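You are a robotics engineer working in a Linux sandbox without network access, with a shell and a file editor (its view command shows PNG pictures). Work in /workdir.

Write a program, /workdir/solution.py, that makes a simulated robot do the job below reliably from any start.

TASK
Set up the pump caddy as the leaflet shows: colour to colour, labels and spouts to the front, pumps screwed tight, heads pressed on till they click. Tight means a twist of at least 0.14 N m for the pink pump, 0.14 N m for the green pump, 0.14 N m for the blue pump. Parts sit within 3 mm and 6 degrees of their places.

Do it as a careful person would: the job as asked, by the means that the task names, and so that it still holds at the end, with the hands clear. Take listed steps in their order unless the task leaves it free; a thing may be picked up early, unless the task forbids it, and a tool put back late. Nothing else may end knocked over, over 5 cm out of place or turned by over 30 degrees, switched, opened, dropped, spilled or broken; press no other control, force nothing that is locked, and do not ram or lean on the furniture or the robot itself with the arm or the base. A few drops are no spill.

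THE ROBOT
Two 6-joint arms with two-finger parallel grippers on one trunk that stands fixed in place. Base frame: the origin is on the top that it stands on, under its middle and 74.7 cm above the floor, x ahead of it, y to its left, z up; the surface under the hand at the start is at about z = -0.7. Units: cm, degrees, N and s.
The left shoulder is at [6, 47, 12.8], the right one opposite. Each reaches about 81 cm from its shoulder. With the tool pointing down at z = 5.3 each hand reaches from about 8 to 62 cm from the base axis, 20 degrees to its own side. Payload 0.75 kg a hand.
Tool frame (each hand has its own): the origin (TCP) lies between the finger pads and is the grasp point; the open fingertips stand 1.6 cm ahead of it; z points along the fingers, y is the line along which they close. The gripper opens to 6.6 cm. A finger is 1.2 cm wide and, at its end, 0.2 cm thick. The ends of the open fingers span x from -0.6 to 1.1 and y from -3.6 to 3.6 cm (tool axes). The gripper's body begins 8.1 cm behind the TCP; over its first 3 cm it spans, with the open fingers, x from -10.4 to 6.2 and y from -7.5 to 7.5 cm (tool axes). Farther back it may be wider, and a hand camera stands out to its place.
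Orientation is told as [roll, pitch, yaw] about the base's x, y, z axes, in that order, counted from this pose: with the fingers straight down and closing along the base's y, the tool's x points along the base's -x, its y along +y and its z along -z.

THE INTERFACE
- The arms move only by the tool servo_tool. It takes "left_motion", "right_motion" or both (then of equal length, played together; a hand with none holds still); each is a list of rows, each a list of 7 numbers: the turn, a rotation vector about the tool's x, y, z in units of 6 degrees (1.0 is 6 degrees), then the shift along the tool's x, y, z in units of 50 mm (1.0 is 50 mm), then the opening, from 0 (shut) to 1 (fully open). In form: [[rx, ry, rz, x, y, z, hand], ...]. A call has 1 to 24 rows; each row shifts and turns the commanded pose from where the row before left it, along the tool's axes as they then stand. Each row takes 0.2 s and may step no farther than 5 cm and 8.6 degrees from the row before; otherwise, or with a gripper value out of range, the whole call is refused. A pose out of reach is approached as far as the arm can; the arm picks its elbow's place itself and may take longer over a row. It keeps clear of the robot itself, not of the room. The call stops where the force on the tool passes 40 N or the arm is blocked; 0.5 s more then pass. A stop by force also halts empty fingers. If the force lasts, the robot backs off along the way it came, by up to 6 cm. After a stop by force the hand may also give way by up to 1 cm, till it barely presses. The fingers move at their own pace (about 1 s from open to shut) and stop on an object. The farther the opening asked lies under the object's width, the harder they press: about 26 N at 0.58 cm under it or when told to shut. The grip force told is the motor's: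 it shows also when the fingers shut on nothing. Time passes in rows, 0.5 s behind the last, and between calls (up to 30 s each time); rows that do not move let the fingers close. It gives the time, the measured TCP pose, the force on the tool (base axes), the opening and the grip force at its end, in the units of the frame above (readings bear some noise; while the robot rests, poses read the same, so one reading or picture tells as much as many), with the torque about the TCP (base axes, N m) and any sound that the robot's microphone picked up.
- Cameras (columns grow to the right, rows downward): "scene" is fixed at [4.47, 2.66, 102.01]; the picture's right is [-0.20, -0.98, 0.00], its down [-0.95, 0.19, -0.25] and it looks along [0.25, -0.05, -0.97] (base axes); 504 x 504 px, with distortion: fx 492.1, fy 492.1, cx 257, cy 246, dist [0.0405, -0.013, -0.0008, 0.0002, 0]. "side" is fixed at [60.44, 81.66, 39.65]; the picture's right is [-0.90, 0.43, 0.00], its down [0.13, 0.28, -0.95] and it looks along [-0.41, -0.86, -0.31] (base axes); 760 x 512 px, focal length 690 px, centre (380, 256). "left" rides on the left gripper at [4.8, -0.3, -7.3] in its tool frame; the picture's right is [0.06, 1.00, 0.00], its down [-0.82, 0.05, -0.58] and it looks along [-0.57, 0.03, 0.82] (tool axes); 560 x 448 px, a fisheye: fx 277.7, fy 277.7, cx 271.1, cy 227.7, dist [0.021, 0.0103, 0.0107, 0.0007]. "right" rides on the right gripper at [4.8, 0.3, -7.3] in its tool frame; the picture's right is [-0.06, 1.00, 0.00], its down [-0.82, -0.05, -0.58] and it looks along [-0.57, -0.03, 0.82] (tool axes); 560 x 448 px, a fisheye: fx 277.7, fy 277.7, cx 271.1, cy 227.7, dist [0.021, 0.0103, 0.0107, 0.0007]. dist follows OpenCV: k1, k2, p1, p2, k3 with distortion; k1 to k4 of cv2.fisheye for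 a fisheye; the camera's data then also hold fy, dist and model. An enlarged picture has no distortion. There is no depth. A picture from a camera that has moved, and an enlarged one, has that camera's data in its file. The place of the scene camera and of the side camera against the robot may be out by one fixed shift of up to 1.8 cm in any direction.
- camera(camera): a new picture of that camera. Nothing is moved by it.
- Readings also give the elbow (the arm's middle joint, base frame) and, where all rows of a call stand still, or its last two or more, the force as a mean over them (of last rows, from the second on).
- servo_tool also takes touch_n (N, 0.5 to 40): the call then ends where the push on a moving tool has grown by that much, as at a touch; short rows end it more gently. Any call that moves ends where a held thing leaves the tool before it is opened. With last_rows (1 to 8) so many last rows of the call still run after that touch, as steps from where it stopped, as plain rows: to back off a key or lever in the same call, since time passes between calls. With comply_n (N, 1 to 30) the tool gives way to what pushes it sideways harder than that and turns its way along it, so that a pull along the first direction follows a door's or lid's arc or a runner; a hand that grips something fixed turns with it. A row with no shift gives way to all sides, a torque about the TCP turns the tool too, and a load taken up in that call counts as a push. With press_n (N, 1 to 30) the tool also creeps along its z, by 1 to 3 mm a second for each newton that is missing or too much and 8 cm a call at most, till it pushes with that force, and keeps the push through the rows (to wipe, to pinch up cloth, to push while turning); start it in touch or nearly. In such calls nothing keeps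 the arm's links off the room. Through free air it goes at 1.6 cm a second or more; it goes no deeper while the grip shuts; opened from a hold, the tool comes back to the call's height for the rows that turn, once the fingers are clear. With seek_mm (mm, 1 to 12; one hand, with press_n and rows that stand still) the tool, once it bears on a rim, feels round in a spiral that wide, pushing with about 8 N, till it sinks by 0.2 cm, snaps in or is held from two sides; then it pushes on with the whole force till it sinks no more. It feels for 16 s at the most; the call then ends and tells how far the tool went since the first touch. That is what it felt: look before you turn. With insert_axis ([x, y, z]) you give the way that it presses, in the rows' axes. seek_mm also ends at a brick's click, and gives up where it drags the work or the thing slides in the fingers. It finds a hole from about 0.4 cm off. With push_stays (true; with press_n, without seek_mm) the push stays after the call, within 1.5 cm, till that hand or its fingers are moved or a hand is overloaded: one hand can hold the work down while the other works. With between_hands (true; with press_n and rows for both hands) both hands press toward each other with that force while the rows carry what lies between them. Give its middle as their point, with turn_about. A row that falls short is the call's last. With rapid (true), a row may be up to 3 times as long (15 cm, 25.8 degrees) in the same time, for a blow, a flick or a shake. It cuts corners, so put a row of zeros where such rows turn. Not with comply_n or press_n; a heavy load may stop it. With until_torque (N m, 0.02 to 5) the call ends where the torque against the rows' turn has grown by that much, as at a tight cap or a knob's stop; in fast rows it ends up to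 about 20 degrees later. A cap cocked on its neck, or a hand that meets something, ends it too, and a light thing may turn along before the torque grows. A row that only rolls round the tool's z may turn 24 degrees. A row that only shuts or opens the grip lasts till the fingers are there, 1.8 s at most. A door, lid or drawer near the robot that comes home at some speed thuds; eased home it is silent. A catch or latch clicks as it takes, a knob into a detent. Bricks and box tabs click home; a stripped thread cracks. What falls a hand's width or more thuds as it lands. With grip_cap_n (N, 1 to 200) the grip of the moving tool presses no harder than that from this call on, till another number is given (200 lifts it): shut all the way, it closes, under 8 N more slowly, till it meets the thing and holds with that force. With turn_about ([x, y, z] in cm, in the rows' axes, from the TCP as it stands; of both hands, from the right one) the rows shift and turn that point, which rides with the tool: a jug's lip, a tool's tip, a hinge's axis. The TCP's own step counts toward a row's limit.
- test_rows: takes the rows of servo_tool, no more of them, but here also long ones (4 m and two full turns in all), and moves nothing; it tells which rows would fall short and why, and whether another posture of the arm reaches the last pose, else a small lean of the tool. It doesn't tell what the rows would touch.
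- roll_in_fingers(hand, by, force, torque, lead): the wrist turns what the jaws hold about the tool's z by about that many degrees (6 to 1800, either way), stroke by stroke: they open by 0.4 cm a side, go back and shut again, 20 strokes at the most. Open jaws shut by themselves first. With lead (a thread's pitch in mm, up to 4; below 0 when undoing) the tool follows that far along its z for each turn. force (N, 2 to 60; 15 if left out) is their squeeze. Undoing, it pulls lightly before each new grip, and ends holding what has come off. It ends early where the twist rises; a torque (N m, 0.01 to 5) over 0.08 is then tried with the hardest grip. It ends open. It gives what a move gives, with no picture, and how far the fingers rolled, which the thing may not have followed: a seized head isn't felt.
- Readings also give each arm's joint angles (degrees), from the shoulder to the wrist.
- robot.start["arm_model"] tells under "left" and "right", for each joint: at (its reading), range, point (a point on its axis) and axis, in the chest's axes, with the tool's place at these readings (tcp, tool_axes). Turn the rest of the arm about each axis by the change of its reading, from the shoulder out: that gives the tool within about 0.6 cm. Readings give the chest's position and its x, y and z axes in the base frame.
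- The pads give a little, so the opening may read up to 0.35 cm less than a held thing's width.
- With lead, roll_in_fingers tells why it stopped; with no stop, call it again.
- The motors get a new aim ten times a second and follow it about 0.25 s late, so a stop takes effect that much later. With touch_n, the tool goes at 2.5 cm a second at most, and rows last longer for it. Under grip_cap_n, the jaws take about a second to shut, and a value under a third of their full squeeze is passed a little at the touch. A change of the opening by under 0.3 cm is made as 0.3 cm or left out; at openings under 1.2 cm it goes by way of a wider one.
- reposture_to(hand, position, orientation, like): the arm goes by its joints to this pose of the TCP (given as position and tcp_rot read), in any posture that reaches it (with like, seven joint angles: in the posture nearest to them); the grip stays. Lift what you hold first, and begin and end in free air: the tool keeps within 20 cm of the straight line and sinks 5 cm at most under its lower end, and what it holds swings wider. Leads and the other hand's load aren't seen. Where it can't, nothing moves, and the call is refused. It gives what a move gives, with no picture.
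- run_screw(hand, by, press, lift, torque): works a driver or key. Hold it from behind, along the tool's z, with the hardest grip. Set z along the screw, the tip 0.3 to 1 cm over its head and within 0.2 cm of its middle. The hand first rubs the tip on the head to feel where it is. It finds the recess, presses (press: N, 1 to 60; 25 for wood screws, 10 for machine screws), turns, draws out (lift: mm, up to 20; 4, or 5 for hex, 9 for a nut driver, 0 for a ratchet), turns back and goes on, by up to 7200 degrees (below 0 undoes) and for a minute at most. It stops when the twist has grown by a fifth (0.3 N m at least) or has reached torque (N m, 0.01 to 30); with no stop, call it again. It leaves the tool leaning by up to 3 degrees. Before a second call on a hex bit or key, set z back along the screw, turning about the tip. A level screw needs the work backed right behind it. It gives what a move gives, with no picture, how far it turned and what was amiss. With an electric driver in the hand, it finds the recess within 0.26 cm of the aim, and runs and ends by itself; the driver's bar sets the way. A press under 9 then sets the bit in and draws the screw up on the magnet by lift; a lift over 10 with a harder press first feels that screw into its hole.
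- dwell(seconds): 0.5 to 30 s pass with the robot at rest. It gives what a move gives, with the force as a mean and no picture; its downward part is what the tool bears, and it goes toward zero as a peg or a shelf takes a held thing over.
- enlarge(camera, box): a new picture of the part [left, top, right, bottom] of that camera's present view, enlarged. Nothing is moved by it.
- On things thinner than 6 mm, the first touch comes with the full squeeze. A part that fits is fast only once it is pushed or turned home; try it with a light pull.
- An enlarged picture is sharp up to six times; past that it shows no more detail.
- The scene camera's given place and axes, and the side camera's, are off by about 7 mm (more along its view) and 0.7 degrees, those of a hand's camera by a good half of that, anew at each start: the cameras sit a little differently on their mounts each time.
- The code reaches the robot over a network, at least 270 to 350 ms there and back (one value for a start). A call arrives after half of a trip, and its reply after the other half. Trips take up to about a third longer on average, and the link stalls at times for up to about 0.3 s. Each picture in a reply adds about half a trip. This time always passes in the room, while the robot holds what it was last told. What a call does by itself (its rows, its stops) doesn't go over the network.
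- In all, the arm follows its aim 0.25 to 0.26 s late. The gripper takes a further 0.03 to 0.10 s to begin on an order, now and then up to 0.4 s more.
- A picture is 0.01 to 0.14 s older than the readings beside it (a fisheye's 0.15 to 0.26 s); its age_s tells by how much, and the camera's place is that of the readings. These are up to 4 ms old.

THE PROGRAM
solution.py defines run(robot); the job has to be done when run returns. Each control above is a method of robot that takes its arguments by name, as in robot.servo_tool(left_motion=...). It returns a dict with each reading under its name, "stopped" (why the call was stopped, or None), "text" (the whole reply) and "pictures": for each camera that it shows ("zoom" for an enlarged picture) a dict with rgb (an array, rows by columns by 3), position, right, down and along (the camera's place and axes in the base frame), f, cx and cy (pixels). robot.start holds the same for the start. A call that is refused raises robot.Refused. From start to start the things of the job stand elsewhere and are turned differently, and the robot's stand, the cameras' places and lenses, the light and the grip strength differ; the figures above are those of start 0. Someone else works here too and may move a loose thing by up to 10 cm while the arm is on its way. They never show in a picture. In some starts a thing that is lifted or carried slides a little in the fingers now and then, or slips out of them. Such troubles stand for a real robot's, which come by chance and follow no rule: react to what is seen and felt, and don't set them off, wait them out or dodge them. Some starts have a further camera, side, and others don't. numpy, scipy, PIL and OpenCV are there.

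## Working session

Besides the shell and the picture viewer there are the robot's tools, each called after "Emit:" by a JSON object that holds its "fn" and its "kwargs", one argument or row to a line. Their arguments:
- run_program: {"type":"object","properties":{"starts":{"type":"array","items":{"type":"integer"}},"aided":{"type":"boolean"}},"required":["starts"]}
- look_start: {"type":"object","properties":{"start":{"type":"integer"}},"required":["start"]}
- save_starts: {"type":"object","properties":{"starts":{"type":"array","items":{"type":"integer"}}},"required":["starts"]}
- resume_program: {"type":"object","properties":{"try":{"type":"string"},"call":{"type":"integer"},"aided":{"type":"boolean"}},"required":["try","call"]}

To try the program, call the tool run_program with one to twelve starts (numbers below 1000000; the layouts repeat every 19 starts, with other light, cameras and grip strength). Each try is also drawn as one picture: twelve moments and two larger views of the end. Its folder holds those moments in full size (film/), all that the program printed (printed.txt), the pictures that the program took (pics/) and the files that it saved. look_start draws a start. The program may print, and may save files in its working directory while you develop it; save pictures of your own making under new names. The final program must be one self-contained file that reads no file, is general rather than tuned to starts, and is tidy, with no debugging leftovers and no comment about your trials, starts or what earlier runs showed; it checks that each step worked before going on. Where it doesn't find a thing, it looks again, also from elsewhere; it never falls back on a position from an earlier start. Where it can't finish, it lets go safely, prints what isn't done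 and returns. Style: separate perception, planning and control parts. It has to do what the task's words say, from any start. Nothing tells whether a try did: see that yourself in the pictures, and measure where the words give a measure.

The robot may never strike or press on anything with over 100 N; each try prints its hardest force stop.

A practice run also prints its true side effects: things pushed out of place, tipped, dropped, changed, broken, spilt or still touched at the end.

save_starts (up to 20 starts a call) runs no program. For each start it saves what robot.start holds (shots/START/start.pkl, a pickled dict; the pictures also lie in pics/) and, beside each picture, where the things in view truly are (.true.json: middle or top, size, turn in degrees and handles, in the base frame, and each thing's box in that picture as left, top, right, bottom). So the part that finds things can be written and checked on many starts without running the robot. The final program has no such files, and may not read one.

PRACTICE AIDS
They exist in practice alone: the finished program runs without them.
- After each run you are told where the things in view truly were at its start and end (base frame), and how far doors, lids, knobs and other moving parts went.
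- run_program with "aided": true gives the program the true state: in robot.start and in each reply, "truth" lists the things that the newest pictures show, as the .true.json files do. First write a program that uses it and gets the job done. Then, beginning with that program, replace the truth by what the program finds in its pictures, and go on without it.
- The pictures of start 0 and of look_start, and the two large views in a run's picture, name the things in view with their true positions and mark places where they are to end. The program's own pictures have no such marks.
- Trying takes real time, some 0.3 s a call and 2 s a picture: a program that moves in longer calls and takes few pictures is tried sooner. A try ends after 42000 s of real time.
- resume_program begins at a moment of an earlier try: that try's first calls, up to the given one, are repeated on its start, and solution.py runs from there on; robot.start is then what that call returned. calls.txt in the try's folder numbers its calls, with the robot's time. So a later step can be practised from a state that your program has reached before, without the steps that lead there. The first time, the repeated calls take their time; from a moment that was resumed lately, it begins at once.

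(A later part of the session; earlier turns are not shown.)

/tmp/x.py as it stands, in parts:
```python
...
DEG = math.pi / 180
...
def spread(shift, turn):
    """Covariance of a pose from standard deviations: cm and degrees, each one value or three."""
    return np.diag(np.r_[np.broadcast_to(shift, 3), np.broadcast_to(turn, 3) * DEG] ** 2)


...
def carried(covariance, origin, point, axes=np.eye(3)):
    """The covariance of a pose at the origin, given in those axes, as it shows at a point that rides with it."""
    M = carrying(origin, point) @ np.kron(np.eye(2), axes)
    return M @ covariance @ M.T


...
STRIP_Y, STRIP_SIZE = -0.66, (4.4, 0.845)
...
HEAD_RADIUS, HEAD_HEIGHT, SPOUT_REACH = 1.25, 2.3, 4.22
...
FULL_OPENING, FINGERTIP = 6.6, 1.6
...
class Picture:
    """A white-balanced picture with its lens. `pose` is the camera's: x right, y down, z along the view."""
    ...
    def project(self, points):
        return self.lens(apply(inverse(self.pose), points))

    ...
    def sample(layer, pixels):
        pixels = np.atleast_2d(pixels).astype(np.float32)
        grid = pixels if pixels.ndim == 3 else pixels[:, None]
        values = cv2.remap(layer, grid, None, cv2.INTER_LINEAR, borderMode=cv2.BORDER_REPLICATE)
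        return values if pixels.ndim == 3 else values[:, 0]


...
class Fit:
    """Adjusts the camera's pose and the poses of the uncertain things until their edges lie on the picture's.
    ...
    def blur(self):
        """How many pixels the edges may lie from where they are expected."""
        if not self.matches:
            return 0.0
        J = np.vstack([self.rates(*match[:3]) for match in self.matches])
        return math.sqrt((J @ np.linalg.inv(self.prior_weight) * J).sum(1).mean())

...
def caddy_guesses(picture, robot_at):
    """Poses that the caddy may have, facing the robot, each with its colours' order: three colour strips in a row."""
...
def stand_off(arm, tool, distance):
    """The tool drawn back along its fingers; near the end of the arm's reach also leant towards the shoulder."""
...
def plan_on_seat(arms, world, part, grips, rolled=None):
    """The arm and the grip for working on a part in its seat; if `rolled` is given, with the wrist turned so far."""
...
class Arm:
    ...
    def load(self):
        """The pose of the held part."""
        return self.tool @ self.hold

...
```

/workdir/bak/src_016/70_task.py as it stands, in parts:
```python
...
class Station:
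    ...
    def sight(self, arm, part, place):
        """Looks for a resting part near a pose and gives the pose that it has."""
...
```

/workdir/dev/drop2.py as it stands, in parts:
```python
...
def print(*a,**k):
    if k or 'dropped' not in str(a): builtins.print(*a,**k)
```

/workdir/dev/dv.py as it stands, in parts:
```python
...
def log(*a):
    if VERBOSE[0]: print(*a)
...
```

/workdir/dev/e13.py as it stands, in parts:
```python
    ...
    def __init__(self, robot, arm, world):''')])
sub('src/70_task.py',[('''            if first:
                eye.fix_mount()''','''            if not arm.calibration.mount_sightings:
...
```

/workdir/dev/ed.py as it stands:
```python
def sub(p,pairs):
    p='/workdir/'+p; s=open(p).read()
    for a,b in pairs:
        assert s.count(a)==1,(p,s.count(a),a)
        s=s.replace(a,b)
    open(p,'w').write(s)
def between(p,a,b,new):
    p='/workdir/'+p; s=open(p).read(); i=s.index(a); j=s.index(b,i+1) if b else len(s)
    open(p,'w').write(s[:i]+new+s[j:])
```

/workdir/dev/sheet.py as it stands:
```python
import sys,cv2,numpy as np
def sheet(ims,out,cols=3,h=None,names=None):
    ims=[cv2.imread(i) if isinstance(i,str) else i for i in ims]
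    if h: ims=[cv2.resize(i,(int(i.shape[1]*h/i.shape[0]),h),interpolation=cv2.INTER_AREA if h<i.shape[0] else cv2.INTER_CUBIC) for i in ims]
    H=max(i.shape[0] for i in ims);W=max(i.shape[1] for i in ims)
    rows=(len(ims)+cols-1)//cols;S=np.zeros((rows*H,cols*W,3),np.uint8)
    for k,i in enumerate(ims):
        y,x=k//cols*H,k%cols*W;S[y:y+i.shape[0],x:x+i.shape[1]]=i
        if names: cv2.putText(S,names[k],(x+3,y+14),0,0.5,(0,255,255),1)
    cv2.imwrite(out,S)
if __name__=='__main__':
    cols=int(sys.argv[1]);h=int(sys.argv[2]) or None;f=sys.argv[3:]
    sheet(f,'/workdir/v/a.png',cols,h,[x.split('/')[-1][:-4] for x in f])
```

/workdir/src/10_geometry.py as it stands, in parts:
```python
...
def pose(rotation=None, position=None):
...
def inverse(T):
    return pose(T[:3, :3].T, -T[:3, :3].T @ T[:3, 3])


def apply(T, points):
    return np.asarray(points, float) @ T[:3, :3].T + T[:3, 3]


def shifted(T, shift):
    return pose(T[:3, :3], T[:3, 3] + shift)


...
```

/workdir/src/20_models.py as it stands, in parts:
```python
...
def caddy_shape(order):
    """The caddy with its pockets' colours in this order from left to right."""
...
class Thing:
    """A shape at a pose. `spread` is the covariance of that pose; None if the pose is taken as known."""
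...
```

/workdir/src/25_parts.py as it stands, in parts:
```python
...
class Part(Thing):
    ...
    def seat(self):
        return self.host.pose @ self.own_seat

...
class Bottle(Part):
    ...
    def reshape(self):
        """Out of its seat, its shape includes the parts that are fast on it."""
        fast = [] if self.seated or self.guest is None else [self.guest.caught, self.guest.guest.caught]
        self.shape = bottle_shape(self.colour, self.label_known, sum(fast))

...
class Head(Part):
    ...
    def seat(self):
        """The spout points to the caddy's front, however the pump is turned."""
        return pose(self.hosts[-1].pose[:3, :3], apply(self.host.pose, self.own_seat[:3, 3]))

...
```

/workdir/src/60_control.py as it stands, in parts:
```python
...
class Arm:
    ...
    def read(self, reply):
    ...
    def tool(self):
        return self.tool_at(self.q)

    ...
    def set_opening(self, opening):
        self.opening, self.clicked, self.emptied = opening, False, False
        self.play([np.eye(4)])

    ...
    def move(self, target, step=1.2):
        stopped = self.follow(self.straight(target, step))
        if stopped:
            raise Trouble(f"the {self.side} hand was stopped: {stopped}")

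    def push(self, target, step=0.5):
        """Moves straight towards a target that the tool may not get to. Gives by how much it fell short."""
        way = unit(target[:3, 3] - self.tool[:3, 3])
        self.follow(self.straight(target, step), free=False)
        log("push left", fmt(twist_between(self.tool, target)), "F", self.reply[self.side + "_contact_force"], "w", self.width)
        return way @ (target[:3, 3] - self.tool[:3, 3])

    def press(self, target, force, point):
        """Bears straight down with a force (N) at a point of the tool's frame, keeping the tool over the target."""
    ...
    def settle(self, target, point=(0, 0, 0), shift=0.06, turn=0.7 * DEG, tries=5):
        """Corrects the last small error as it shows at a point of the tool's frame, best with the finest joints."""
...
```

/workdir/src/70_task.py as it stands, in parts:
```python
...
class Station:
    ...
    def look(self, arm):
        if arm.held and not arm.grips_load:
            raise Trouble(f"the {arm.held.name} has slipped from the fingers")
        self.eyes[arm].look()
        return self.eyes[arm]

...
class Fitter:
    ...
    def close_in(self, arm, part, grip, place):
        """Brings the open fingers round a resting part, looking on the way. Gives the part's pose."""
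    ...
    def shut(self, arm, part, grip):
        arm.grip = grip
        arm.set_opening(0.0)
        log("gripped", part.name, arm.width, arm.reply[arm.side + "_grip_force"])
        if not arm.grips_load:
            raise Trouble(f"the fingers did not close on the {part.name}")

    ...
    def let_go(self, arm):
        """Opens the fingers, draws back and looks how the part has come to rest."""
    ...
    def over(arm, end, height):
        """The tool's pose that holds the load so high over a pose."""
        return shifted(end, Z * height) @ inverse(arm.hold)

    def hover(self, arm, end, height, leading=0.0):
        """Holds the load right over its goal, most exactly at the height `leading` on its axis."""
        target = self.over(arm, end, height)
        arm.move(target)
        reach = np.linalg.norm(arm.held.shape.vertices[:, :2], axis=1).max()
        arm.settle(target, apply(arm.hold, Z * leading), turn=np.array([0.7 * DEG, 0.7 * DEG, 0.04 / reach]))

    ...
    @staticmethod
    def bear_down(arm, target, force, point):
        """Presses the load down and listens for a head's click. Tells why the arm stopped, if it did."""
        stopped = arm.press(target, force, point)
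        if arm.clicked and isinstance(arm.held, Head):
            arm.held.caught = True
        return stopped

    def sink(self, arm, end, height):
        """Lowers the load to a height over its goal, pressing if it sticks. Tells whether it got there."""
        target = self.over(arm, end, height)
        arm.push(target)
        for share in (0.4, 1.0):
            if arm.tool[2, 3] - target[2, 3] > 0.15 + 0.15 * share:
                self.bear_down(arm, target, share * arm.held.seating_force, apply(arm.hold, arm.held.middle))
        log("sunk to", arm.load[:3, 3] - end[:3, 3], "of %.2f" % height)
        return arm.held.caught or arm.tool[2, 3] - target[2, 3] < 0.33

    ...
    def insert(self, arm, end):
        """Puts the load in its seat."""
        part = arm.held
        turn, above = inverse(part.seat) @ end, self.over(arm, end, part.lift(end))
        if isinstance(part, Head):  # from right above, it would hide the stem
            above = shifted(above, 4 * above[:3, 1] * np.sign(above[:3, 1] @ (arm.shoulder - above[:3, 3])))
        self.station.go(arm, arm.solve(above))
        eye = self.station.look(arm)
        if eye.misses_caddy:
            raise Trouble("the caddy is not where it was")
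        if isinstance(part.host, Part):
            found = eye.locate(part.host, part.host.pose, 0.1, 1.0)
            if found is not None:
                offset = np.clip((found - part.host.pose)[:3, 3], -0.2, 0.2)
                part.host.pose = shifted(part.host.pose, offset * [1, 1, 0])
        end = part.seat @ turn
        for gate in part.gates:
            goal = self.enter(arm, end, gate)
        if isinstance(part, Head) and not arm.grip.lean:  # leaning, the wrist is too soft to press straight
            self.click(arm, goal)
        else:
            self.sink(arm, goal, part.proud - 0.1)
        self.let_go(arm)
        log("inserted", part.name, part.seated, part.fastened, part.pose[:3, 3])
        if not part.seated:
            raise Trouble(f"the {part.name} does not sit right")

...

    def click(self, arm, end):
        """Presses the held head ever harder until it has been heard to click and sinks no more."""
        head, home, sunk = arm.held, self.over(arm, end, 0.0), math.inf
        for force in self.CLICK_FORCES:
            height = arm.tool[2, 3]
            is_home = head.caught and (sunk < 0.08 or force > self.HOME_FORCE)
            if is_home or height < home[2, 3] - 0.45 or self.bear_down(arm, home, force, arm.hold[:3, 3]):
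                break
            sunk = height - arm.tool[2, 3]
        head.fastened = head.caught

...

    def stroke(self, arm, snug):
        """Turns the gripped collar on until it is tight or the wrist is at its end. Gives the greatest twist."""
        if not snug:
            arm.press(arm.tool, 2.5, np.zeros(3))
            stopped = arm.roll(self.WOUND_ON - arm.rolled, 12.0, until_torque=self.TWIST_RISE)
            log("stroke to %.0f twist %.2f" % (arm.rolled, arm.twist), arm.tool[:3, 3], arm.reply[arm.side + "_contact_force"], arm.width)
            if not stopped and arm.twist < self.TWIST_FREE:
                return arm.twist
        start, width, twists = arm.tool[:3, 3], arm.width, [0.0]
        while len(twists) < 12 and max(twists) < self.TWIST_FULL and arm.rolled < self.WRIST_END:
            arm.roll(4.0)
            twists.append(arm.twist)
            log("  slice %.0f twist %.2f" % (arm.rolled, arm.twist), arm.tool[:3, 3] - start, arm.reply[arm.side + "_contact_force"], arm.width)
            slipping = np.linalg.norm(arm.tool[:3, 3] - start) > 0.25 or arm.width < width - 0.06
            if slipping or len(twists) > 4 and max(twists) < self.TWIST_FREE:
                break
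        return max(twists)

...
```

```bash
cd /workdir; f=runs/031_start443/log.txt; awk -F'[][ ]' '$2>=548 && $2<=712' $f | grep -v "sup 0.00" | cut -c1-150 | grep -v -E "along|settled" | head -120; grep "inspect .* pump" $f | cut -c1-120; grep calib $f | cut -c1-300
```

```text
[548 1070] fix left sup 0.74 n 109 [ 0.01  0.01 -0.04  0.02 -0.03  0.01]
[548 1070] measure pink head sup 0.94 n 48 [ 0.13  0.06 -0.07 -0.10  0.02  7.61] at [-7.12  2.70 12.95]
[548 1070] inserted pink head True False [-7.12  2.70 12.95]
[551 1078] fix left sup 0.79 n 43 [ 0.01 -0.02 -0.02 -0.10  0.02 -0.06]
[551 1078] measure pink head sup 1.00 n 41 [-0.02 -0.07 -0.04  0.05 -0.00 -0.25] at [-7.15  2.62 12.91]
[553 1080] fix left sup 0.82 n 45 [ 0.01 -0.00 -0.01 -0.01  0.03 -0.03]
[553 1080] measure pink head sup 0.98 n 48 [ 0.02 -0.04 -0.05  0.08  0.01 -0.03] at [-7.13  2.58 12.86]
[554 1083] push left [ 0.04 -0.01  0.10  0.24 -0.12 -0.03] F [0.9, -1.1, 3.1] w 3.74
[555 1084] push left [ 0.00  0.15  0.26 -0.12 -0.31  0.12] F [-1.4, 0.7, 0.8] w 3.74
[557 1088] gripped pink head 2.34 32.8
[558 1090] push left [ 0.06 -0.00  0.02  0.07  0.02 -0.10] F [-7.0, 6.9, -0.2] w 2.34
[559 1091] press 14 left [ 0.17  0.08 -0.20 -0.21 -0.67  0.22] F [2.9, -5.8, 18.3] give [-0.01  1.29  1.07 -0.72  0.20  0.01] 
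[560 1093] HEARD snap
[560 1093] press 18 left [ 0.25  0.07  0.25 -0.03 -0.84  0.50] F [0.2, -3.4, 16.9] give [-0.01  1.66  1.37 -0.92  0.26  0.01] snap
[561 1094] press 22 left [ 0.47  0.06  1.03 -0.15 -1.61  0.35] F [2.0, -5.4, 19.8] give [-0.02  2.03  1.67 -1.12  0.32  0.01] 
[565 1099] fix left sup 0.79 n 46 [ 0.03  0.00 -0.00  0.01 -0.01  0.01]
[565 1099] measure pink head sup 0.93 n 52 [ 0.32  0.18 -0.34  0.07 -0.03  0.49] at [-7.29  2.78 12.47]
[565 1099] CLINGS pink head
[566 1101] push left [ 0.06  0.11  0.13  0.07 -0.05  0.01] F [-1.2, 0.1, 3.5] w 3.71
[570 1105] fix left sup 0.87 n 48 [ 0.01 -0.01 -0.01 -0.03  0.04 -0.04]
[570 1105] measure pink head sup 0.95 n 53 [ 0.36  0.13 -0.36  0.12 -0.03  0.58] at [-7.28  2.79 12.47]
[570 1105] CLINGS pink head
[571 1108] push left [ 0.05  0.13  0.05  0.04 -0.08  0.21] F [0.0, -0.1, 2.9] w 3.71
[575 1112] fix left sup 0.86 n 47 [ 0.02  0.01 -0.01  0.00  0.02  0.01]
[575 1112] measure pink head sup 0.75 n 42 [ 0.36  0.21 -0.30  0.02  0.01 -0.08] at [-7.27  2.98 12.75]
[575 1112] measure pink head sup 0.73 n 41 [ 0.37  0.24 -0.27  0.04 -0.01 -0.17] at [-7.27  3.01 12.79]
[575 1112] measure pink head sup 1.00 n 55 [ 0.46 -0.09 -0.71  0.71 -3.06  0.27] at [-7.17  2.68 12.34]
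[577 1114] fix left sup 0.77 n 47 [-0.01 -0.00 -0.01 -0.02  0.09 -0.00]
[577 1114] measure pink head sup 0.89 n 34 [ 0.35 -0.35  0.13  0.01  0.05  0.72] at [-7.24  2.26 11.54]
[580 1118] fix left sup 0.80 n 50 [ 0.01 -0.01 -0.01 -0.03  0.05 -0.03]
[580 1118] measure pink head sup 0.90 n 36 [-0.04  0.05  0.09 -0.02  0.02 -0.12] at [-7.28  2.31 11.63]
[582 1120] fix left sup 0.78 n 48 [ 0.01 -0.01 -0.00 -0.01  0.01 -0.03]
[582 1120] measure pink head sup 0.96 n 44 [ 0.01  0.02  0.18 -0.06  0.04 -0.15] at [-7.27  2.34 11.81]
[583 1123] push left [ 0.01  0.01  0.15  0.18 -0.04  0.01] F [-2.4, 3.8, 0.1] w 3.71
[584 1125] push left [ 0.01  0.03  0.05  0.20 -0.08  0.06] F [0.5, -0.7, 2.3] w 3.71
[585 1126] gripped pink head 2.18 32.6
[586 1128] push left [ 0.12  0.01 -0.05  0.10  0.04 -0.11] F [5.9, -8.7, 1.1] w 2.16
[590 1132] fix left sup 0.78 n 47 [ 0.02 -0.01  0.00 -0.04  0.00 -0.02]
[590 1132] measure pink head sup 0.45 n 27 [ 0.02  0.62 -0.17 -0.08 -0.00  0.27] at [-7.23  3.30 13.29]
[590 1132] measure pink head sup 0.47 n 29 [ 0.01  0.71 -0.05 -0.02  0.00  0.43] at [-7.24  3.39 13.41]
[590 1132] measure pink head sup 1.00 n 55 [ 0.15 -0.03 -1.12  2.26 -3.83  0.23] at [-7.10  2.65 12.34]
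[592 1134] fix left sup 0.76 n 46 [ 0.01  0.01 -0.01  0.04  0.04 -0.02]
[592 1134] measure pink head sup 1.00 n 42 [ 0.03 -0.26  0.07  0.06  0.02  0.10] at [-7.20  2.39 11.95]
[594 1137] fix left sup 0.82 n 50 [ 0.03 -0.02 -0.01 -0.07  0.01 -0.06]
[594 1137] measure pink head sup 0.95 n 38 [-0.03  0.03  0.02  0.02 -0.00  0.04] at [-7.22  2.42 11.96]
[596 1140] fix left sup 0.79 n 47 [ 0.01 -0.00 -0.01  0.00  0.04 -0.01]
[596 1140] measure pink head sup 0.94 n 44 [ 0.03 -0.03 -0.00  0.07  0.01 -0.22] at [-7.19  2.39 11.96]
[597 1142] push left [ 0.04 -0.04 -0.10 -0.04  0.16 -0.23] F [0.9, -0.1, 3.9] w 3.66
[598 1144] push left [-0.07 -0.04 -0.09 -0.00  0.15 -0.08] F [0.7, -0.7, 2.8] w 3.66
[599 1145] gripped pink head 2.22 32.6
[600 1147] push left [ 0.02  0.01 -0.02  0.10 -0.11 -0.10] F [-6.7, 6.7, -2.3] w 2.22
[601 1148] press 14 left [ 0.15  0.17  0.71  0.31 -0.76  0.09] F [-2.4, -0.4, 19.3] give [-0.01  1.29  1.06 -0.71  0.17  0.01] 
[605 1153] fix left sup 0.76 n 44 [ 0.01  0.01  0.00  0.04  0.02 -0.00]
[605 1153] measure pink head sup 0.34 n 20 [-0.04  0.91 -0.07 -0.01 -0.00  1.71] at [-7.36  3.39 13.42]
[605 1153] measure pink head sup 0.94 n 51 [ 0.09  0.10 -1.15  0.24 -0.33 -0.30] at [-7.24  2.59 12.33]
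[607 1156] fix left sup 0.76 n 47 [ 0.01 -0.01 -0.01 -0.02  0.02 -0.03]
[607 1156] measure pink head sup 0.90 n 38 [ 0.07 -0.11  0.13 -0.02  0.02 -0.20] at [-7.24  2.29 11.84]
[610 1159] fix left sup 0.83 n 51 [ 0.01 -0.02 -0.02 -0.08  0.06 -0.08]
[610 1159] measure pink head sup 1.00 n 41 [-0.03  0.08  0.11 -0.05  0.03 -0.02] at [-7.27  2.38 11.95]
[612 1162] fix left sup 0.80 n 48 [ 0.02  0.01 -0.00  0.04 -0.00  0.02]
[612 1162] measure pink head sup 0.98 n 47 [ 0.01  0.03  0.12 -0.05  0.01 -0.03] at [-7.26  2.41 12.07]
[613 1165] push left [-0.05 -0.00  0.07  0.19 -0.13 -0.00] F [6.8, -7.4, 2.1] w 3.71
[614 1166] push left [ 0.06  0.05  0.06  0.12  0.03  0.01] F [0.4, -1.4, 2.8] w 3.71
[615 1168] gripped pink head 2.34 33.2
[616 1169] push left [ 0.10  0.15 -0.01  0.10 -0.08  0.22] F [-7.2, 6.5, -1.7] w 2.34
[617 1171] press 14 left [ 0.07  0.23  0.04  0.12 -0.26  0.28] F [0.8, -5.4, 22.1] give [-0.01  1.29  1.07 -0.71  0.21  0.01] 
[621 1175] fix left sup 0.82 n 48 [ 0.03 -0.00 -0.01 -0.00  0.01 -0.02]
[621 1175] measure pink head sup 0.39 n 24 [-0.07  1.25 -0.05 -0.01 -0.01 -0.08] at [-7.38  3.58 13.77]
[621 1175] measure pink head sup 0.94 n 50 [ 0.12  0.28 -1.46  0.24 -1.63  0.22] at [-7.19  2.61 12.36]
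[623 1178] fix left sup 0.78 n 48 [ 0.00 -0.00 -0.02 -0.01  0.06 -0.02]
[623 1178] measure pink head sup 1.00 n 40 [-0.01  0.22 -0.06 -0.01 -0.01  0.17] at [-7.23  2.64 12.36]
[623 1178] LEG green head left lean -15 at [ 0.00  0.00  1.75] cost 1.11 True [  0.16   2.61  12.50]
[626 1190] fix left sup 0.94 n 75 [-0.00 -0.02 -0.02 -0.04 -0.11  0.09]
[626 1190] measure green head sup 0.93 n 64 [ 0.02  0.06 -0.09 -0.04  0.02  0.48] at [17.54 -2.88 -0.09]
[628 1192] fix left sup 0.99 n 67 [ 0.02  0.01 -0.01  0.01 -0.03  0.02]
[628 1192] measure green head sup 0.85 n 66 [ 0.05 -0.00 -0.03 -0.08  0.03 -0.70] at [17.58 -2.88 -0.12]
[628 1192] measure green head sup 0.85 n 66 [ 0.05 -0.00 -0.03 -0.08  0.03 -0.72] at [17.58 -2.88 -0.12]
[629 1195] push left [ 0.23  0.13  0.28  0.18 -0.52 -0.19] F [-2.9, 5.7, 1.9] w 3.74
[630 1197] push left [ 0.04  0.09  0.10  0.14 -0.33 -0.24] F [-4.2, 13.1, 1.5] w 3.74
[631 1198] gripped green head 2.34 32.3
[632 1198] measure green head sup 0.77 n 71 [ 0.07 -0.03  0.12 -0.52  0.20 -0.68] at [17.66 -2.93  0.00]
[632 1198] measure green head sup 0.75 n 70 [ 0.07 -0.08  0.15 -1.38  0.66 -1.17] at [17.66 -2.98  0.03]
[632 1198] fix left sup 0.81 n 28 [-0.01 -0.01  0.03 -0.02 -0.00  0.02]
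[637 1209] measure green head sup 0.74 n 50 [ 0.01 -0.01 -0.00 -0.05  0.02 -0.05] at [-3.59  3.91 15.41]
[637 1209] measure green head sup 0.86 n 57 [ 0.02  0.03 -0.02  1.63 -1.18  1.76] at [-3.57  3.95 15.39]
[637 1209] fix left sup 0.63 n 74 [-0.01  0.02  0.02  0.01 -0.05  0.01]
[637 1209] measure green pump sup 0.94 n 30 [-0.18  0.05 -0.14 -0.02 -0.04 -0.01] at [-0.02  2.67 10.06]
[639 1212] measure green head sup 0.82 n 47 [ 0.01  0.02 -0.01  0.14  0.14 -0.96] at [  0.08   2.61  14.63]
[639 1212] measure green head sup 0.84 n 49 [-0.01 -0.04  0.01 -1.52  1.22 -1.85] at [  0.06   2.55  14.66]
[639 1212] fix left sup 0.78 n 119 [-0.01  0.01 -0.00  0.02 -0.06  0.01]
[645 1221] push left [ 0.10 -0.03 -0.11 -0.17  0.04 -0.04] F [-2.0, 2.6, 2.7] w 2.34
[645 1221] sunk to [-0.10  0.04  0.73] of 0.62
[646 1223] push left [ 0.03  0.01 -0.38 -0.21  0.14 -0.02] F [-0.4, -1.4, 6.9] w 2.34
[647 1225] press 4 left [ 0.06  0.01 -0.32 -0.00 -0.05 -0.11] F [-4.3, 5.8, 2.3] give [-0.00  0.41  0.33  0.17  0.21 -0.04] 
[648 1226] press 10 left [ 0.12  0.11 -0.15  0.45 -0.32  0.14] F [0.7, -0.7, 12.0] give [-0.01  1.02  0.83  0.42  0.52 -0.10] 
[648 1226] sunk to [-0.13 -0.13  0.45] of 0.30
[652 1230] fix left sup 0.79 n 134 [-0.01 -0.01 -0.01 -0.03 -0.03 -0.01]
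[652 1230] measure green head sup 0.41 n 23 [-0.27 -0.90 -0.05  0.00 -0.00 -3.96] at [-0.46  1.29 14.27]
[652 1230] measure green head sup 0.97 n 35 [ 0.11  0.33 -1.33 -4.52  0.95 -0.29] at [-0.08  2.52 12.99]
[654 1233] fix left sup 0.79 n 117 [-0.00 -0.00  0.00 -0.03 -0.01  0.05]
[654 1233] measure green head sup 0.96 n 24 [ 0.09  0.08 -0.03 -0.01  0.00 -0.26] at [-0.06  2.65 12.93]
[654 1233] inserted green head True False [-0.06  2.65 12.93]
[658 1242] fix left sup 0.77 n 54 [ 0.00 -0.01 -0.03 -0.08 -0.01 -0.03]
[658 1242] measure green head sup 0.88 n 37 [ 0.01 -0.09 -0.07  0.02 -0.02 -2.01] at [-0.05  2.56 12.85]
[660 1244] fix left sup 0.77 n 57 [ 0.00  0.01 -0.02  0.00  0.00 -0.03]
[660 1244] measure green head sup 0.88 n 43 [ 0.01 -0.10 -0.11  0.03 -0.02 -0.12] at [-0.03  2.46 12.75]
[661 1247] push left [ 0.06 -0.02 -0.08  0.20  0.06 -0.15] F [8.1, -10.4, 1.9] w 3.74
[662 1249] push left [ 0.04 -0.00 -0.07  0.12  0.19 -0.11] F [1.3, 0.4, 3.6] w 3.74
[663 1250] gripped green head 2.34 32.8
[664 1252] push left [-0.07  0.12  0.00 -0.02  0.03  0.44] F [-6.4, 10.0, -3.9] w 2.34
[665 1254] press 14 left [ 0.01  0.13 -0.15  0.00 -0.51  0.38] F [-0.1, -5.7, 16.9] give [-0.01  1.46  1.08 -0.76  0.20  0.01] 
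[666 1255] HEARD snap
[666 1255] press 18 left [ 0.17  0.10  0.32 -0.00 -0.78  0.39] F [1.7, -7.2, 19.5] give [-0.01  1.87  1.39 -0.98  0.25  0.02] snap
[667 1257] press 22 left [ 0.33  0.12  1.02 -0.06 -1.39  0.34] F [0.0, -4.6, 20.2] give [-0.02  2.29  1.69 -1.19  0.31  0.02] 
[671 1261] fix left sup 0.72 n 51 [ 0.00  0.00 -0.00 -0.03 -0.02 -0.01]
[671 1261] measure green head sup 0.43 n 25 [ 0.31  0.61 -0.17 -0.06  0.03  1.19] at [-0.13  3.22 13.04]
[671 1261] measure green head sup 0.42 n 25 [ 0.31  0.70 -0.05 -0.01  0.01  1.15] at [-0.13  3.31 13.16]
[671 1261] measure green head sup 1.00 n 55 [ 0.47  0.03 -1.00  1.70 -3.15  0.23] at [  0.03   2.64  12.21]
[673 1264] fix left sup 0.77 n 57 [-0.01  0.01 -0.01  0.02  0.02 -0.01]
[673 1264] measure green head sup 1.00 n 40 [ 0.36 -0.23  0.14 -0.04  0.03  0.19] at [-0.05  2.34 11.64]
[476 916] inspect pink pump True True False (array([-7.12,  2.66, 10.12]), '-75.5')
[476 916] inspect green pump True True False (array([  0.16,   2.61,  10.20]), '151.2')
[476 916] inspect blue pump True True False (array([  7.21,   2.66,  10.07]), '151.1')
[32 61] calib [ 0.08  0.28 -0.31 -3.21  1.96 -5.07  0.00  0.17  0.16  0.08  0.13  0.00] [-0.12  1.16 -0.22  0.00  0.00 -0.01] [ 0.07 -0.25  0.09 -0.01  0.00  0.01]
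[47 104] calib [ 0.30 -0.34  0.18 -1.23  2.31 -0.69  0.00  0.19  0.04 -0.18 -0.02  0.00] [-0.43  0.85 -0.14  0.00  0.00  0.01] [-0.32  0.00  0.16 -0.01 -0.00 -0.00]
```

```bash
cd /workdir; for d in runs/0{17,18,19,22,23,24,26,29,30,31}_*; do [ -f $d/log.txt ] && echo $(grep -c "HEARD snap" $d/log.txt) $(tail -1 $d/printed.txt | cut -c1-12); done | sort | uniq -c; sed -n 20,33p src/25_parts.py; cd dev && python3 - <<'E'
from ed import sub,between
import re
s=open('/workdir/src/70_task.py').read()
a=s.index('    def click(self, arm, end):'); b=s.index('    def stroke(self')
s=s[:a]+'''    def click(self, arm, head, home):
        """Presses a head ever harder until it has been heard to click and is down. `home` is the tool's pose then."""
        point, before = apply(inverse(home), head.seat[:3, 3]), math.inf
        for force in self.CLICK_FORCES:
            short = arm.tool[2, 3] - home[2, 3]
            is_down = head.caught and (short < 0.04 or before - short < 0.08 or force > self.HOME_FORCE)
            if is_down or short < -0.45 or self.bear_down(arm, head, home, force, point):
                break
            before = short
        head.fastened = head.caught

    def click_held(self, arm, end):
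        """Presses the held head on. It stays on its stem, also where the fingers slide down it."""
        head = arm.held
        self.click(arm, head, self.over(arm, end, 0.0))
        arm.hold = inverse(arm.tool) @ shifted(head.seat, Z * (0.0 if head.caught else head.proud))

    def click_from_above(self, arm, head, grip):
        """Presses on a head's top with the tips of the shut fingers."""
        home = head.seat @ pose(grip.tool[:3, :3], Z * HEAD_HEIGHT) @ pose(position=[-0.2, 0, -FINGERTIP])
        arm.set_opening(0.0)
        arm.move(shifted(home, Z * (head.proud + 0.8)))
        arm.settle(shifted(home, Z * (head.proud + 0.8)), shift=0.1, turn=1.0 * DEG, tries=3)
        arm.push(shifted(home, Z * head.proud / 2))
        self.click(arm, head, home)
        arm.move(stand_off(arm, head.seat @ grip.tool, head.approach))
        arm.set_opening(FULL_OPENING)
        self.station.look(arm).sight(head, head.seat if head.caught else head.pose)

    def press_on(self, head):
        """Grips a head on its stem from above, turns its spout to the front and presses it home."""
        arm, grip = plan_on_seat(self.arms, self.world, head, head.pressing_grips)
        place = self.close_in(arm, head, grip, head.pose)
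        self.shut(arm, head, grip)
        arm.held, arm.hold = head, inverse(arm.tool) @ place
        arm.push(self.over(arm, head.seat, head.height_over_seat))
        self.click_held(arm, head.seat)
        self.let_go(arm)
        if head.seated and not head.fastened:
            self.click_from_above(arm, head, grip)
            head.fastened = head.caught = head.caught or head.seated and head.height_over_seat < 0.2

'''+s[b:]
open('/workdir/src/70_task.py','w').write(s)
sub('src/70_task.py',[('''    def bear_down(arm, target, force, point):
        """Presses the load down and listens for a head's click. Tells why the arm stopped, if it did."""
        stopped = arm.press(target, force, point)
        if arm.clicked and isinstance(arm.held, Head):
            arm.held.caught = True
''','''    def bear_down(arm, part, target, force, point):
        """Presses a part down and listens for a head's click. Tells why the arm stopped, if it did."""
        stopped = arm.press(target, force, point)
        if arm.clicked and isinstance(part, Head):
            part.caught = True
'''),
('''        target = self.over(arm, end, height)
        arm.push(target)
        for share''','''        part, target = arm.held, self.over(arm, end, height)
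        arm.push(target)
        for share'''),
("self.bear_down(arm, target, share * arm.held.seating_force, apply(arm.hold, arm.held.middle))","self.bear_down(arm, part, target, share * part.seating_force, apply(arm.hold, part.middle))"),
("        return arm.held.caught or arm.tool","        return part.caught or arm.tool"),
("            self.click(arm, goal)","            self.click_held(arm, goal)")])
E
sed -n 80,150p ../src/60_control.py; grep -n "^def pose" -A8 ../src/10_geometry.py
```

```text
      3 0 Not done: bl
      2 0 Not done: ev
      1 0 Not done: tr
      2 2 Not done: pi
      1 3 Not done: gr
      1 3 Not done: tr
     74 3 The pump cad


class Grip:
    """A way to hold a part: `tool` is the tool's pose in the part's frame."""

    def __init__(self, point, closing_deg, lean_deg, pad, width, cost=0.0):
        """The pad point (in the tool's frame) lies on the part's point; the fingers lean about their closing line."""
        closing = rot(Z * closing_deg * DEG) @ Y
        along = rot(closing * lean_deg * DEG) @ -Z
        R = np.c_[np.cross(closing, along), closing, along]
        self.tool, self.point = pose(R, point - R @ pad), np.asarray(point, float)
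        self.lean, self.width = lean_deg, width
        self.pinch = width < 0.5  # on a wall so thin that the opening does not tell whether it is held
        self.cost = cost + (lean_deg / 35) ** 2 * (1.0 if lean_deg < 0 else 1.5)
    def tool_at(self, q):
        return self.correction @ self.calibration.tool(q)

    @property
    def tool(self):
        return self.tool_at(self.q)

    @property
    def load(self):
        """The pose of the held part."""
        return self.tool @ self.hold

    @property
    def grips_load(self):
        return abs(self.width + 0.15 - self.grip.width) < 0.5 and not self.emptied

    @property
    def shoulder(self):
        return apply(self.calibration.base, self.kinematics.shoulder)

    @property
    def rolled(self):
        """How far the wrist stands turned in the way that screws down, in degrees."""
        return self.q @ self.kinematics.roll

    def solve(self, target):
        return self.calibration.solve(inverse(self.correction) @ target)

    def rates(self, q, point):
        """The twist at a point of the tool's frame for each degree of each joint."""
        tool, axes = self.tool_at(q), np.kron(np.eye(2), self.calibration.base[:3, :3])
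        return carrying(tool[:3, 3], apply(tool, point)) @ axes @ self.kinematics.jacobian(q)[1]

    def torques(self, q):
        return self.kinematics.torques(q, self.held.mass if self.held else 0.0)

    def lead(self, q, ways):
        return self.friction.lead(ways, self.torques(q))

    # ---- commands to the robot

    def forget_aim(self):
        self.aim_age = math.inf

    def reposture(self, q):
        """Sets the motors' aim anew, to a posture nearby; to be done in free air."""
        aim = self.kinematics.forward(q + self.lead(q, np.zeros(6)))
        turn = Rotation.from_matrix(aim[:3, :3] @ FINGERS_DOWN).as_euler("xyz", degrees=True)
        with contextlib.suppress(self.robot.Refused):
            self.read(self.robot.reposture_to(hand=self.side, position=aim[:3, 3].tolist(), orientation=turn.tolist(),
                                              like=np.insert(q, 2, 0.0).tolist()))
            self.aim, self.aim_age = aim, 0

    def play(self, moves, **options):
        """Plays moves of the tool in its own axes, one a row. Tells why it stopped, if it did."""
        for first in range(0, len(moves), self.ROWS):
            batch = moves[first:first + self.ROWS]
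            rows = [np.r_[rot_vector(T[:3, :3]) / (6 * DEG), T[:3, 3] / 5, self.opening / FULL_OPENING].tolist()
                    for T in batch]
            try:
                stopped = self.read(self.robot.servo_tool(**{self.side + "_motion": rows}, **options))
            except self.robot.Refused as refusal:
                raise Trouble(f"a move of the {self.side} arm was refused: {refusal}") from None
            self.aim, self.aim_age = rigid(functools.reduce(np.matmul, batch, self.aim)), self.aim_age + 1
            if stopped:
                log("stopped", stopped[:150])
                self.aim, self.aim_age = self.kinematics.forward(self.q), math.inf
                return stopped
        return None

    def send(self, aims):
30:def pose(rotation=None, position=None):
31-    T = np.eye(4)
32-    if rotation is not None:
33-        T[:3, :3] = rotation
34-    if position is not None:
35-        T[:3, 3] = position
36-    return T
37-
38-
```

Emit:
{"fn": "save_starts", "kwargs": {
  "starts": [1020,1021,1022,1023,1024,1025,1026,1027,1028,1029,1030,1031,1032,1033,1034,1035,1036,1037,1038,1039]
}}

```text
shots/1020: start.pkl, pics/000_scene.true.json, pics/000_right.true.json, pics/000_left.true.json, pics/000_side.true.json
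shots/1021: start.pkl, pics/000_scene.true.json, pics/000_right.true.json, pics/000_left.true.json, pics/000_side.true.json
shots/1022: start.pkl, pics/000_scene.true.json, pics/000_right.true.json, pics/000_left.true.json, pics/000_side.true.json
shots/1023: start.pkl, pics/000_scene.true.json, pics/000_right.true.json, pics/000_left.true.json, pics/000_side.true.json
shots/1024: start.pkl, pics/000_scene.true.json, pics/000_right.true.json, pics/000_left.true.json, pics/000_side.true.json
shots/1025: start.pkl, pics/000_scene.true.json, pics/000_right.true.json, pics/000_left.true.json, pics/000_side.true.json
shots/1026: start.pkl, pics/000_scene.true.json, pics/000_right.true.json, pics/000_left.true.json, pics/000_side.true.json
shots/1027: start.pkl, pics/000_scene.true.json, pics/000_right.true.json, pics/000_left.true.json, pics/000_side.true.json
shots/1028: start.pkl, pics/000_scene.true.json, pics/000_right.true.json, pics/000_left.true.json, pics/000_side.true.json
shots/1029: start.pkl, pics/000_scene.true.json, pics/000_right.true.json, pics/000_left.true.json, pics/000_side.true.json
shots/1030: start.pkl, pics/000_scene.true.json, pics/000_right.true.json, pics/000_left.true.json, pics/000_side.true.json
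shots/1031: start.pkl, pics/000_scene.true.json, pics/000_right.true.json, pics/000_left.true.json, pics/000_side.true.json
shots/1032: start.pkl, pics/000_scene.true.json, pics/000_right.true.json, pics/000_left.true.json, pics/000_side.true.json
shots/1033: start.pkl, pics/000_scene.true.json, pics/000_right.true.json, pics/000_left.true.json, pics/000_side.true.json
shots/1034: start.pkl, pics/000_scene.true.json, pics/000_right.true.json, pics/000_left.true.json, pics/000_side.true.json
shots/1035: start.pkl, pics/000_scene.true.json, pics/000_right.true.json, pics/000_left.true.json, pics/000_side.true.json
shots/1036: start.pkl, pics/000_scene.true.json, pics/000_right.true.json, pics/000_left.true.json, pics/000_side.true.json
shots/1037: start.pkl, pics/000_scene.true.json, pics/000_right.true.json, pics/000_left.true.json, pics/000_side.true.json
shots/1038: start.pkl, pics/000_scene.true.json, pics/000_right.true.json, pics/000_left.true.json, pics/000_side.true.json
shots/1039: start.pkl, pics/000_scene.true.json, pics/000_right.true.json, pics/000_left.true.json, pics/000_side.true.json
```

Emit:
{"fn": "save_starts", "kwargs": {
  "starts": [1040,1041,1042,1043,1044,1045,1046,1047,1048,1049,1050,1051,1052,1053,1054,1055,1056,1057,1058,1059]
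}}

```text
shots/1040: start.pkl, pics/000_scene.true.json, pics/000_right.true.json, pics/000_left.true.json, pics/000_side.true.json
shots/1041: start.pkl, pics/000_scene.true.json, pics/000_right.true.json, pics/000_left.true.json, pics/000_side.true.json
shots/1042: start.pkl, pics/000_scene.true.json, pics/000_right.true.json, pics/000_left.true.json, pics/000_side.true.json
shots/1043: start.pkl, pics/000_scene.true.json, pics/000_right.true.json, pics/000_left.true.json, pics/000_side.true.json
shots/1044: start.pkl, pics/000_scene.true.json, pics/000_right.true.json, pics/000_left.true.json, pics/000_side.true.json
shots/1045: start.pkl, pics/000_scene.true.json, pics/000_right.true.json, pics/000_left.true.json, pics/000_side.true.json
shots/1046: start.pkl, pics/000_scene.true.json, pics/000_right.true.json, pics/000_left.true.json, pics/000_side.true.json
shots/1047: start.pkl, pics/000_scene.true.json, pics/000_right.true.json, pics/000_left.true.json, pics/000_side.true.json
shots/1048: start.pkl, pics/000_scene.true.json, pics/000_right.true.json, pics/000_left.true.json, pics/000_side.true.json
shots/1049: start.pkl, pics/000_scene.true.json, pics/000_right.true.json, pics/000_left.true.json, pics/000_side.true.json
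shots/1050: start.pkl, pics/000_scene.true.json, pics/000_right.true.json, pics/000_left.true.json, pics/000_side.true.json
shots/1051: start.pkl, pics/000_scene.true.json, pics/000_right.true.json, pics/000_left.true.json, pics/000_side.true.json
shots/1052: start.pkl, pics/000_scene.true.json, pics/000_right.true.json, pics/000_left.true.json, pics/000_side.true.json
shots/1053: start.pkl, pics/000_scene.true.json, pics/000_right.true.json, pics/000_left.true.json, pics/000_side.true.json
shots/1054: start.pkl, pics/000_scene.true.json, pics/000_right.true.json, pics/000_left.true.json, pics/000_side.true.json
shots/1055: start.pkl, pics/000_scene.true.json, pics/000_right.true.json, pics/000_left.true.json, pics/000_side.true.json
shots/1056: start.pkl, pics/000_scene.true.json, pics/000_right.true.json, pics/000_left.true.json, pics/000_side.true.json
shots/1057: start.pkl, pics/000_scene.true.json, pics/000_right.true.json, pics/000_left.true.json, pics/000_side.true.json
shots/1058: start.pkl, pics/000_scene.true.json, pics/000_right.true.json, pics/000_left.true.json, pics/000_side.true.json
shots/1059: start.pkl, pics/000_scene.true.json, pics/000_right.true.json, pics/000_left.true.json, pics/000_side.true.json
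```

```bash
cd /workdir/dev; cat > t56.py <<'E'
from dv import *
import json,os
D={}
for d in sorted(glob.glob('/workdir/runs/0*_start*')):
    s=int(d.split('start')[1])
    fs=sorted(glob.glob(d+'/pics/*_scene.png'))
    if len(fs)<2 or int(d.split('/')[-1][:3])<17: continue
    j=json.load(open(fs[1][:-3]+'json')); j['rgb']=cv2.imread(fs[1])[...,::-1].copy(); D[s]=j
print(D[441].keys())
for s in range(1000,1060): D[s]=pickle.load(open(f'/workdir/shots/{s}/start.pkl','rb'))['pictures']['scene']
out={}
for s,data in D.items():
    rgb=data['rgb']; px=cv2.blur(rgb,(3,3)).reshape(-1,3).astype(float); dk=px.min(1); best=(0,None)
    for pc in (96,99.5,90):
        w=np.median(px[dk>=np.percentile(dk,pc)],axis=0)
        p=Picture(data,w)
        for place,order in caddy_guesses(p,np.zeros(3))[:2]:
            p.pose=inverse(place)@p.told
            fit=Fit(p,[Thing('caddy',caddy_shape(order),np.eye(4))],carried(spread([0.3,0.3,2.0],[0.7,0.7,2.0]),np.zeros(3),p.pose[:3,3]))
            if fit.support['caddy']>best[0] and place[0,3]<40: best=(fit.support['caddy'],p.pose)
            p.pose=p.told
        if best[0]>.5: break
    if best[0]>.45: out[s]=(data,best[1])
    else: print('none',s,s%19,round(best[0],2),end='; ')
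pickle.dump(out,open('/tmp/lights.pkl','wb')); print(len(out))
E
python3 t56.py 2>&1 | tail -5; grep -n "STRIP_Y\|def caddy_shape" -A1 ../src/20_models.py | head -30
```

```text
dict_keys(['position', 'right', 'down', 'along', 'f', 'cx', 'cy', 'fy', 'dist', 'model', 'age_s', 'rgb'])
none 213 4 0; none 397 17 0.19; none 413 14 0; none 1008 1 0.23; none 1009 2 0; none 1016 9 0.2; none 1024 17 0.27; none 1030 4 0; none 1032 6 0; none 1050 5 0.22; none 1051 6 0.21; 156
12:STRIP_Y, STRIP_SIZE = -0.66, (4.4, 0.845)
13-SLOT_Y, SLOT_SIZE, SLOT_FLOOR = -3.43, (16.23, 4.02), 2.6
--
122:def caddy_shape(order):
123-    """The caddy with its pockets' colours in this order from left to right."""
--
127:        marks += [Mark(oblong(x, STRIP_Y, top + 0.03, *STRIP_SIZE), Z, colour),
128-                  Mark(oblong(x, POCKET_Y, top, POCKET_WIDTH, POCKET_WIDTH, 0.44), Z, "dark")]
```

```bash
cd /workdir/dev; cat > t57.py <<'E'
from dv import *
import json
D=pickle.load(open('/tmp/lights.pkl','rb'))
R=[]
for s,(data,P) in D.items():
    p=Picture(data); p.pose=P; raw=data['rgb'].astype(np.float32)
    col=lambda pts: np.median(p.sample(raw,p.project(np.array(pts,float))),axis=0)
    cad=col([[x,y,3.6] for x in (-3.6,3.6) for y in (1,2,3,4)]+[[x,y,3.6] for x in (-9.7,9.7) for y in (-2,-3,-4)])
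    brd=col([[x,y,0] for x in range(-24,25,4) for y in (10,14,18,21)])
    st=[col([[x+d,STRIP_Y,3.6] for d in (-1,-.5,0,.5,1)]) for x in (-7.2,0,7.2)]
    hsv=lambda c,w: cv2.cvtColor((c/w).astype(np.float32)[None,None],cv2.COLOR_RGB2HSV)[0,0]
    R.append(np.r_[s,p.white,cad,brd,np.concatenate([hsv(c,p.white)[:2] for c in st]),np.concatenate([hsv(c,cad)[:2] for c in st])])
R=np.array(R); R[:,[10,16]]=(R[:,[10,16]]-180)%360+180
np.set_printoptions(precision=2,suppress=True,linewidth=200)
for n,sl in (('white',slice(1,4)),('caddy',slice(4,7)),('board',slice(7,10)),('strips/white',slice(10,16)),('strips/caddy',slice(16,22))):
    print(n); print(np.percentile(R[:,sl],[0,3,50,97,100],axis=0))
r=lambda a: np.c_[np.log(a[:,0]/a[:,1]),np.log(a[:,2]/a[:,1])]
print('white-caddy',np.percentile(r(R[:,1:4])-r(R[:,4:7]),[0,3,25,50,75,97,100],axis=0).T)
print('board-caddy',np.percentile(r(R[:,7:10])-r(R[:,4:7]),[0,3,25,50,75,97,100],axis=0).T)
print(R[np.argsort(R[:,11])[:8]][:,[0,1,2,3,4,5,6,10,11,16,17]])
ims=[cv2.imread(sorted(glob.glob(f'/workdir/runs/0[2-9]*_start{s}/pics/*_scene.png'))[1])[150:400,130:380] for s in (213,397,413,441)]+[cv2.imread(f'/workdir/shots/{s}/pics/000_scene.png')[150:400,130:380] for s in (1008,1009,1016,1024,1030,1032,1050,1051)]
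sheet(ims,'/workdir/v/a.png',6,250,['']*12)
E
python3 t57.py
```

```text
white
[[ 178.00  171.00  144.00]
 [ 191.65  179.00  156.00]
 [ 226.50  212.00  188.50]
 [ 255.00  254.00  234.05]
 [ 255.00  255.00  254.00]]
caddy
[[ 162.34  141.28  116.60]
 [ 191.16  184.10  164.70]
 [ 231.36  217.64  197.54]
 [ 254.62  254.08  237.18]
 [ 254.85  254.66  254.23]]
board
[[  83.36   75.15   71.73]
 [ 118.67  106.33   81.23]
 [ 172.51  152.06  122.25]
 [ 210.60  188.63  157.62]
 [ 234.86  207.72  173.80]]
strips/white
[[ 308.36    0.16  105.60    0.21  210.34    0.36]
 [ 326.50    0.23  112.00    0.23  212.26    0.41]
 [ 335.44    0.33  123.75    0.33  217.34    0.54]
 [ 344.34    0.39  134.00    0.39  221.67    0.61]
 [ 346.88    0.42  152.08    0.42  223.70    0.66]]
strips/caddy
[[ 328.98    0.21   94.78    0.18  209.26    0.28]
 [ 330.72    0.25  107.50    0.22  212.40    0.37]
 [ 337.52    0.33  121.79    0.33  217.34    0.54]
 [ 345.77    0.39  130.72    0.39  221.20    0.61]
 [ 356.64    0.43  133.72    0.42  229.20    0.65]]
white-caddy [[-0.06 -0.01  0.00  0.01  0.02  0.06  0.09]
 [-0.08 -0.05 -0.01 -0.01  0.00  0.02  0.02]]
board-caddy [[ 0.01  0.03  0.05  0.07  0.08  0.13  0.21]
 [-0.21 -0.17 -0.12 -0.10 -0.09 -0.04  0.08]]
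[[  441.00   253.00   222.00   207.00   254.30   236.33   235.41   308.36     0.16   339.01     0.21]
 [   43.00   237.00   222.00   192.00   254.45   254.66   225.69   325.58     0.18   340.44     0.23]
 [  391.00   254.00   241.00   213.00   254.26   253.07   231.61   320.11     0.21   334.79     0.25]
 [  386.00   255.00   233.00   203.00   254.51   254.04   231.67   328.83     0.22   345.78     0.28]
 [  396.00   235.00   211.00   185.00   253.09   233.91   207.66   330.68     0.23   336.59     0.25]
 [ 1034.00   238.00   215.00   174.00   254.12   242.56   198.01   338.46     0.23   344.19     0.27]
 [  427.00   240.00   216.00   186.00   254.57   231.67   204.90   326.96     0.23   334.25     0.24]
 [ 1039.00   255.00   254.00   215.00   254.66   254.50   232.86   340.57     0.24   356.64     0.24]]
```

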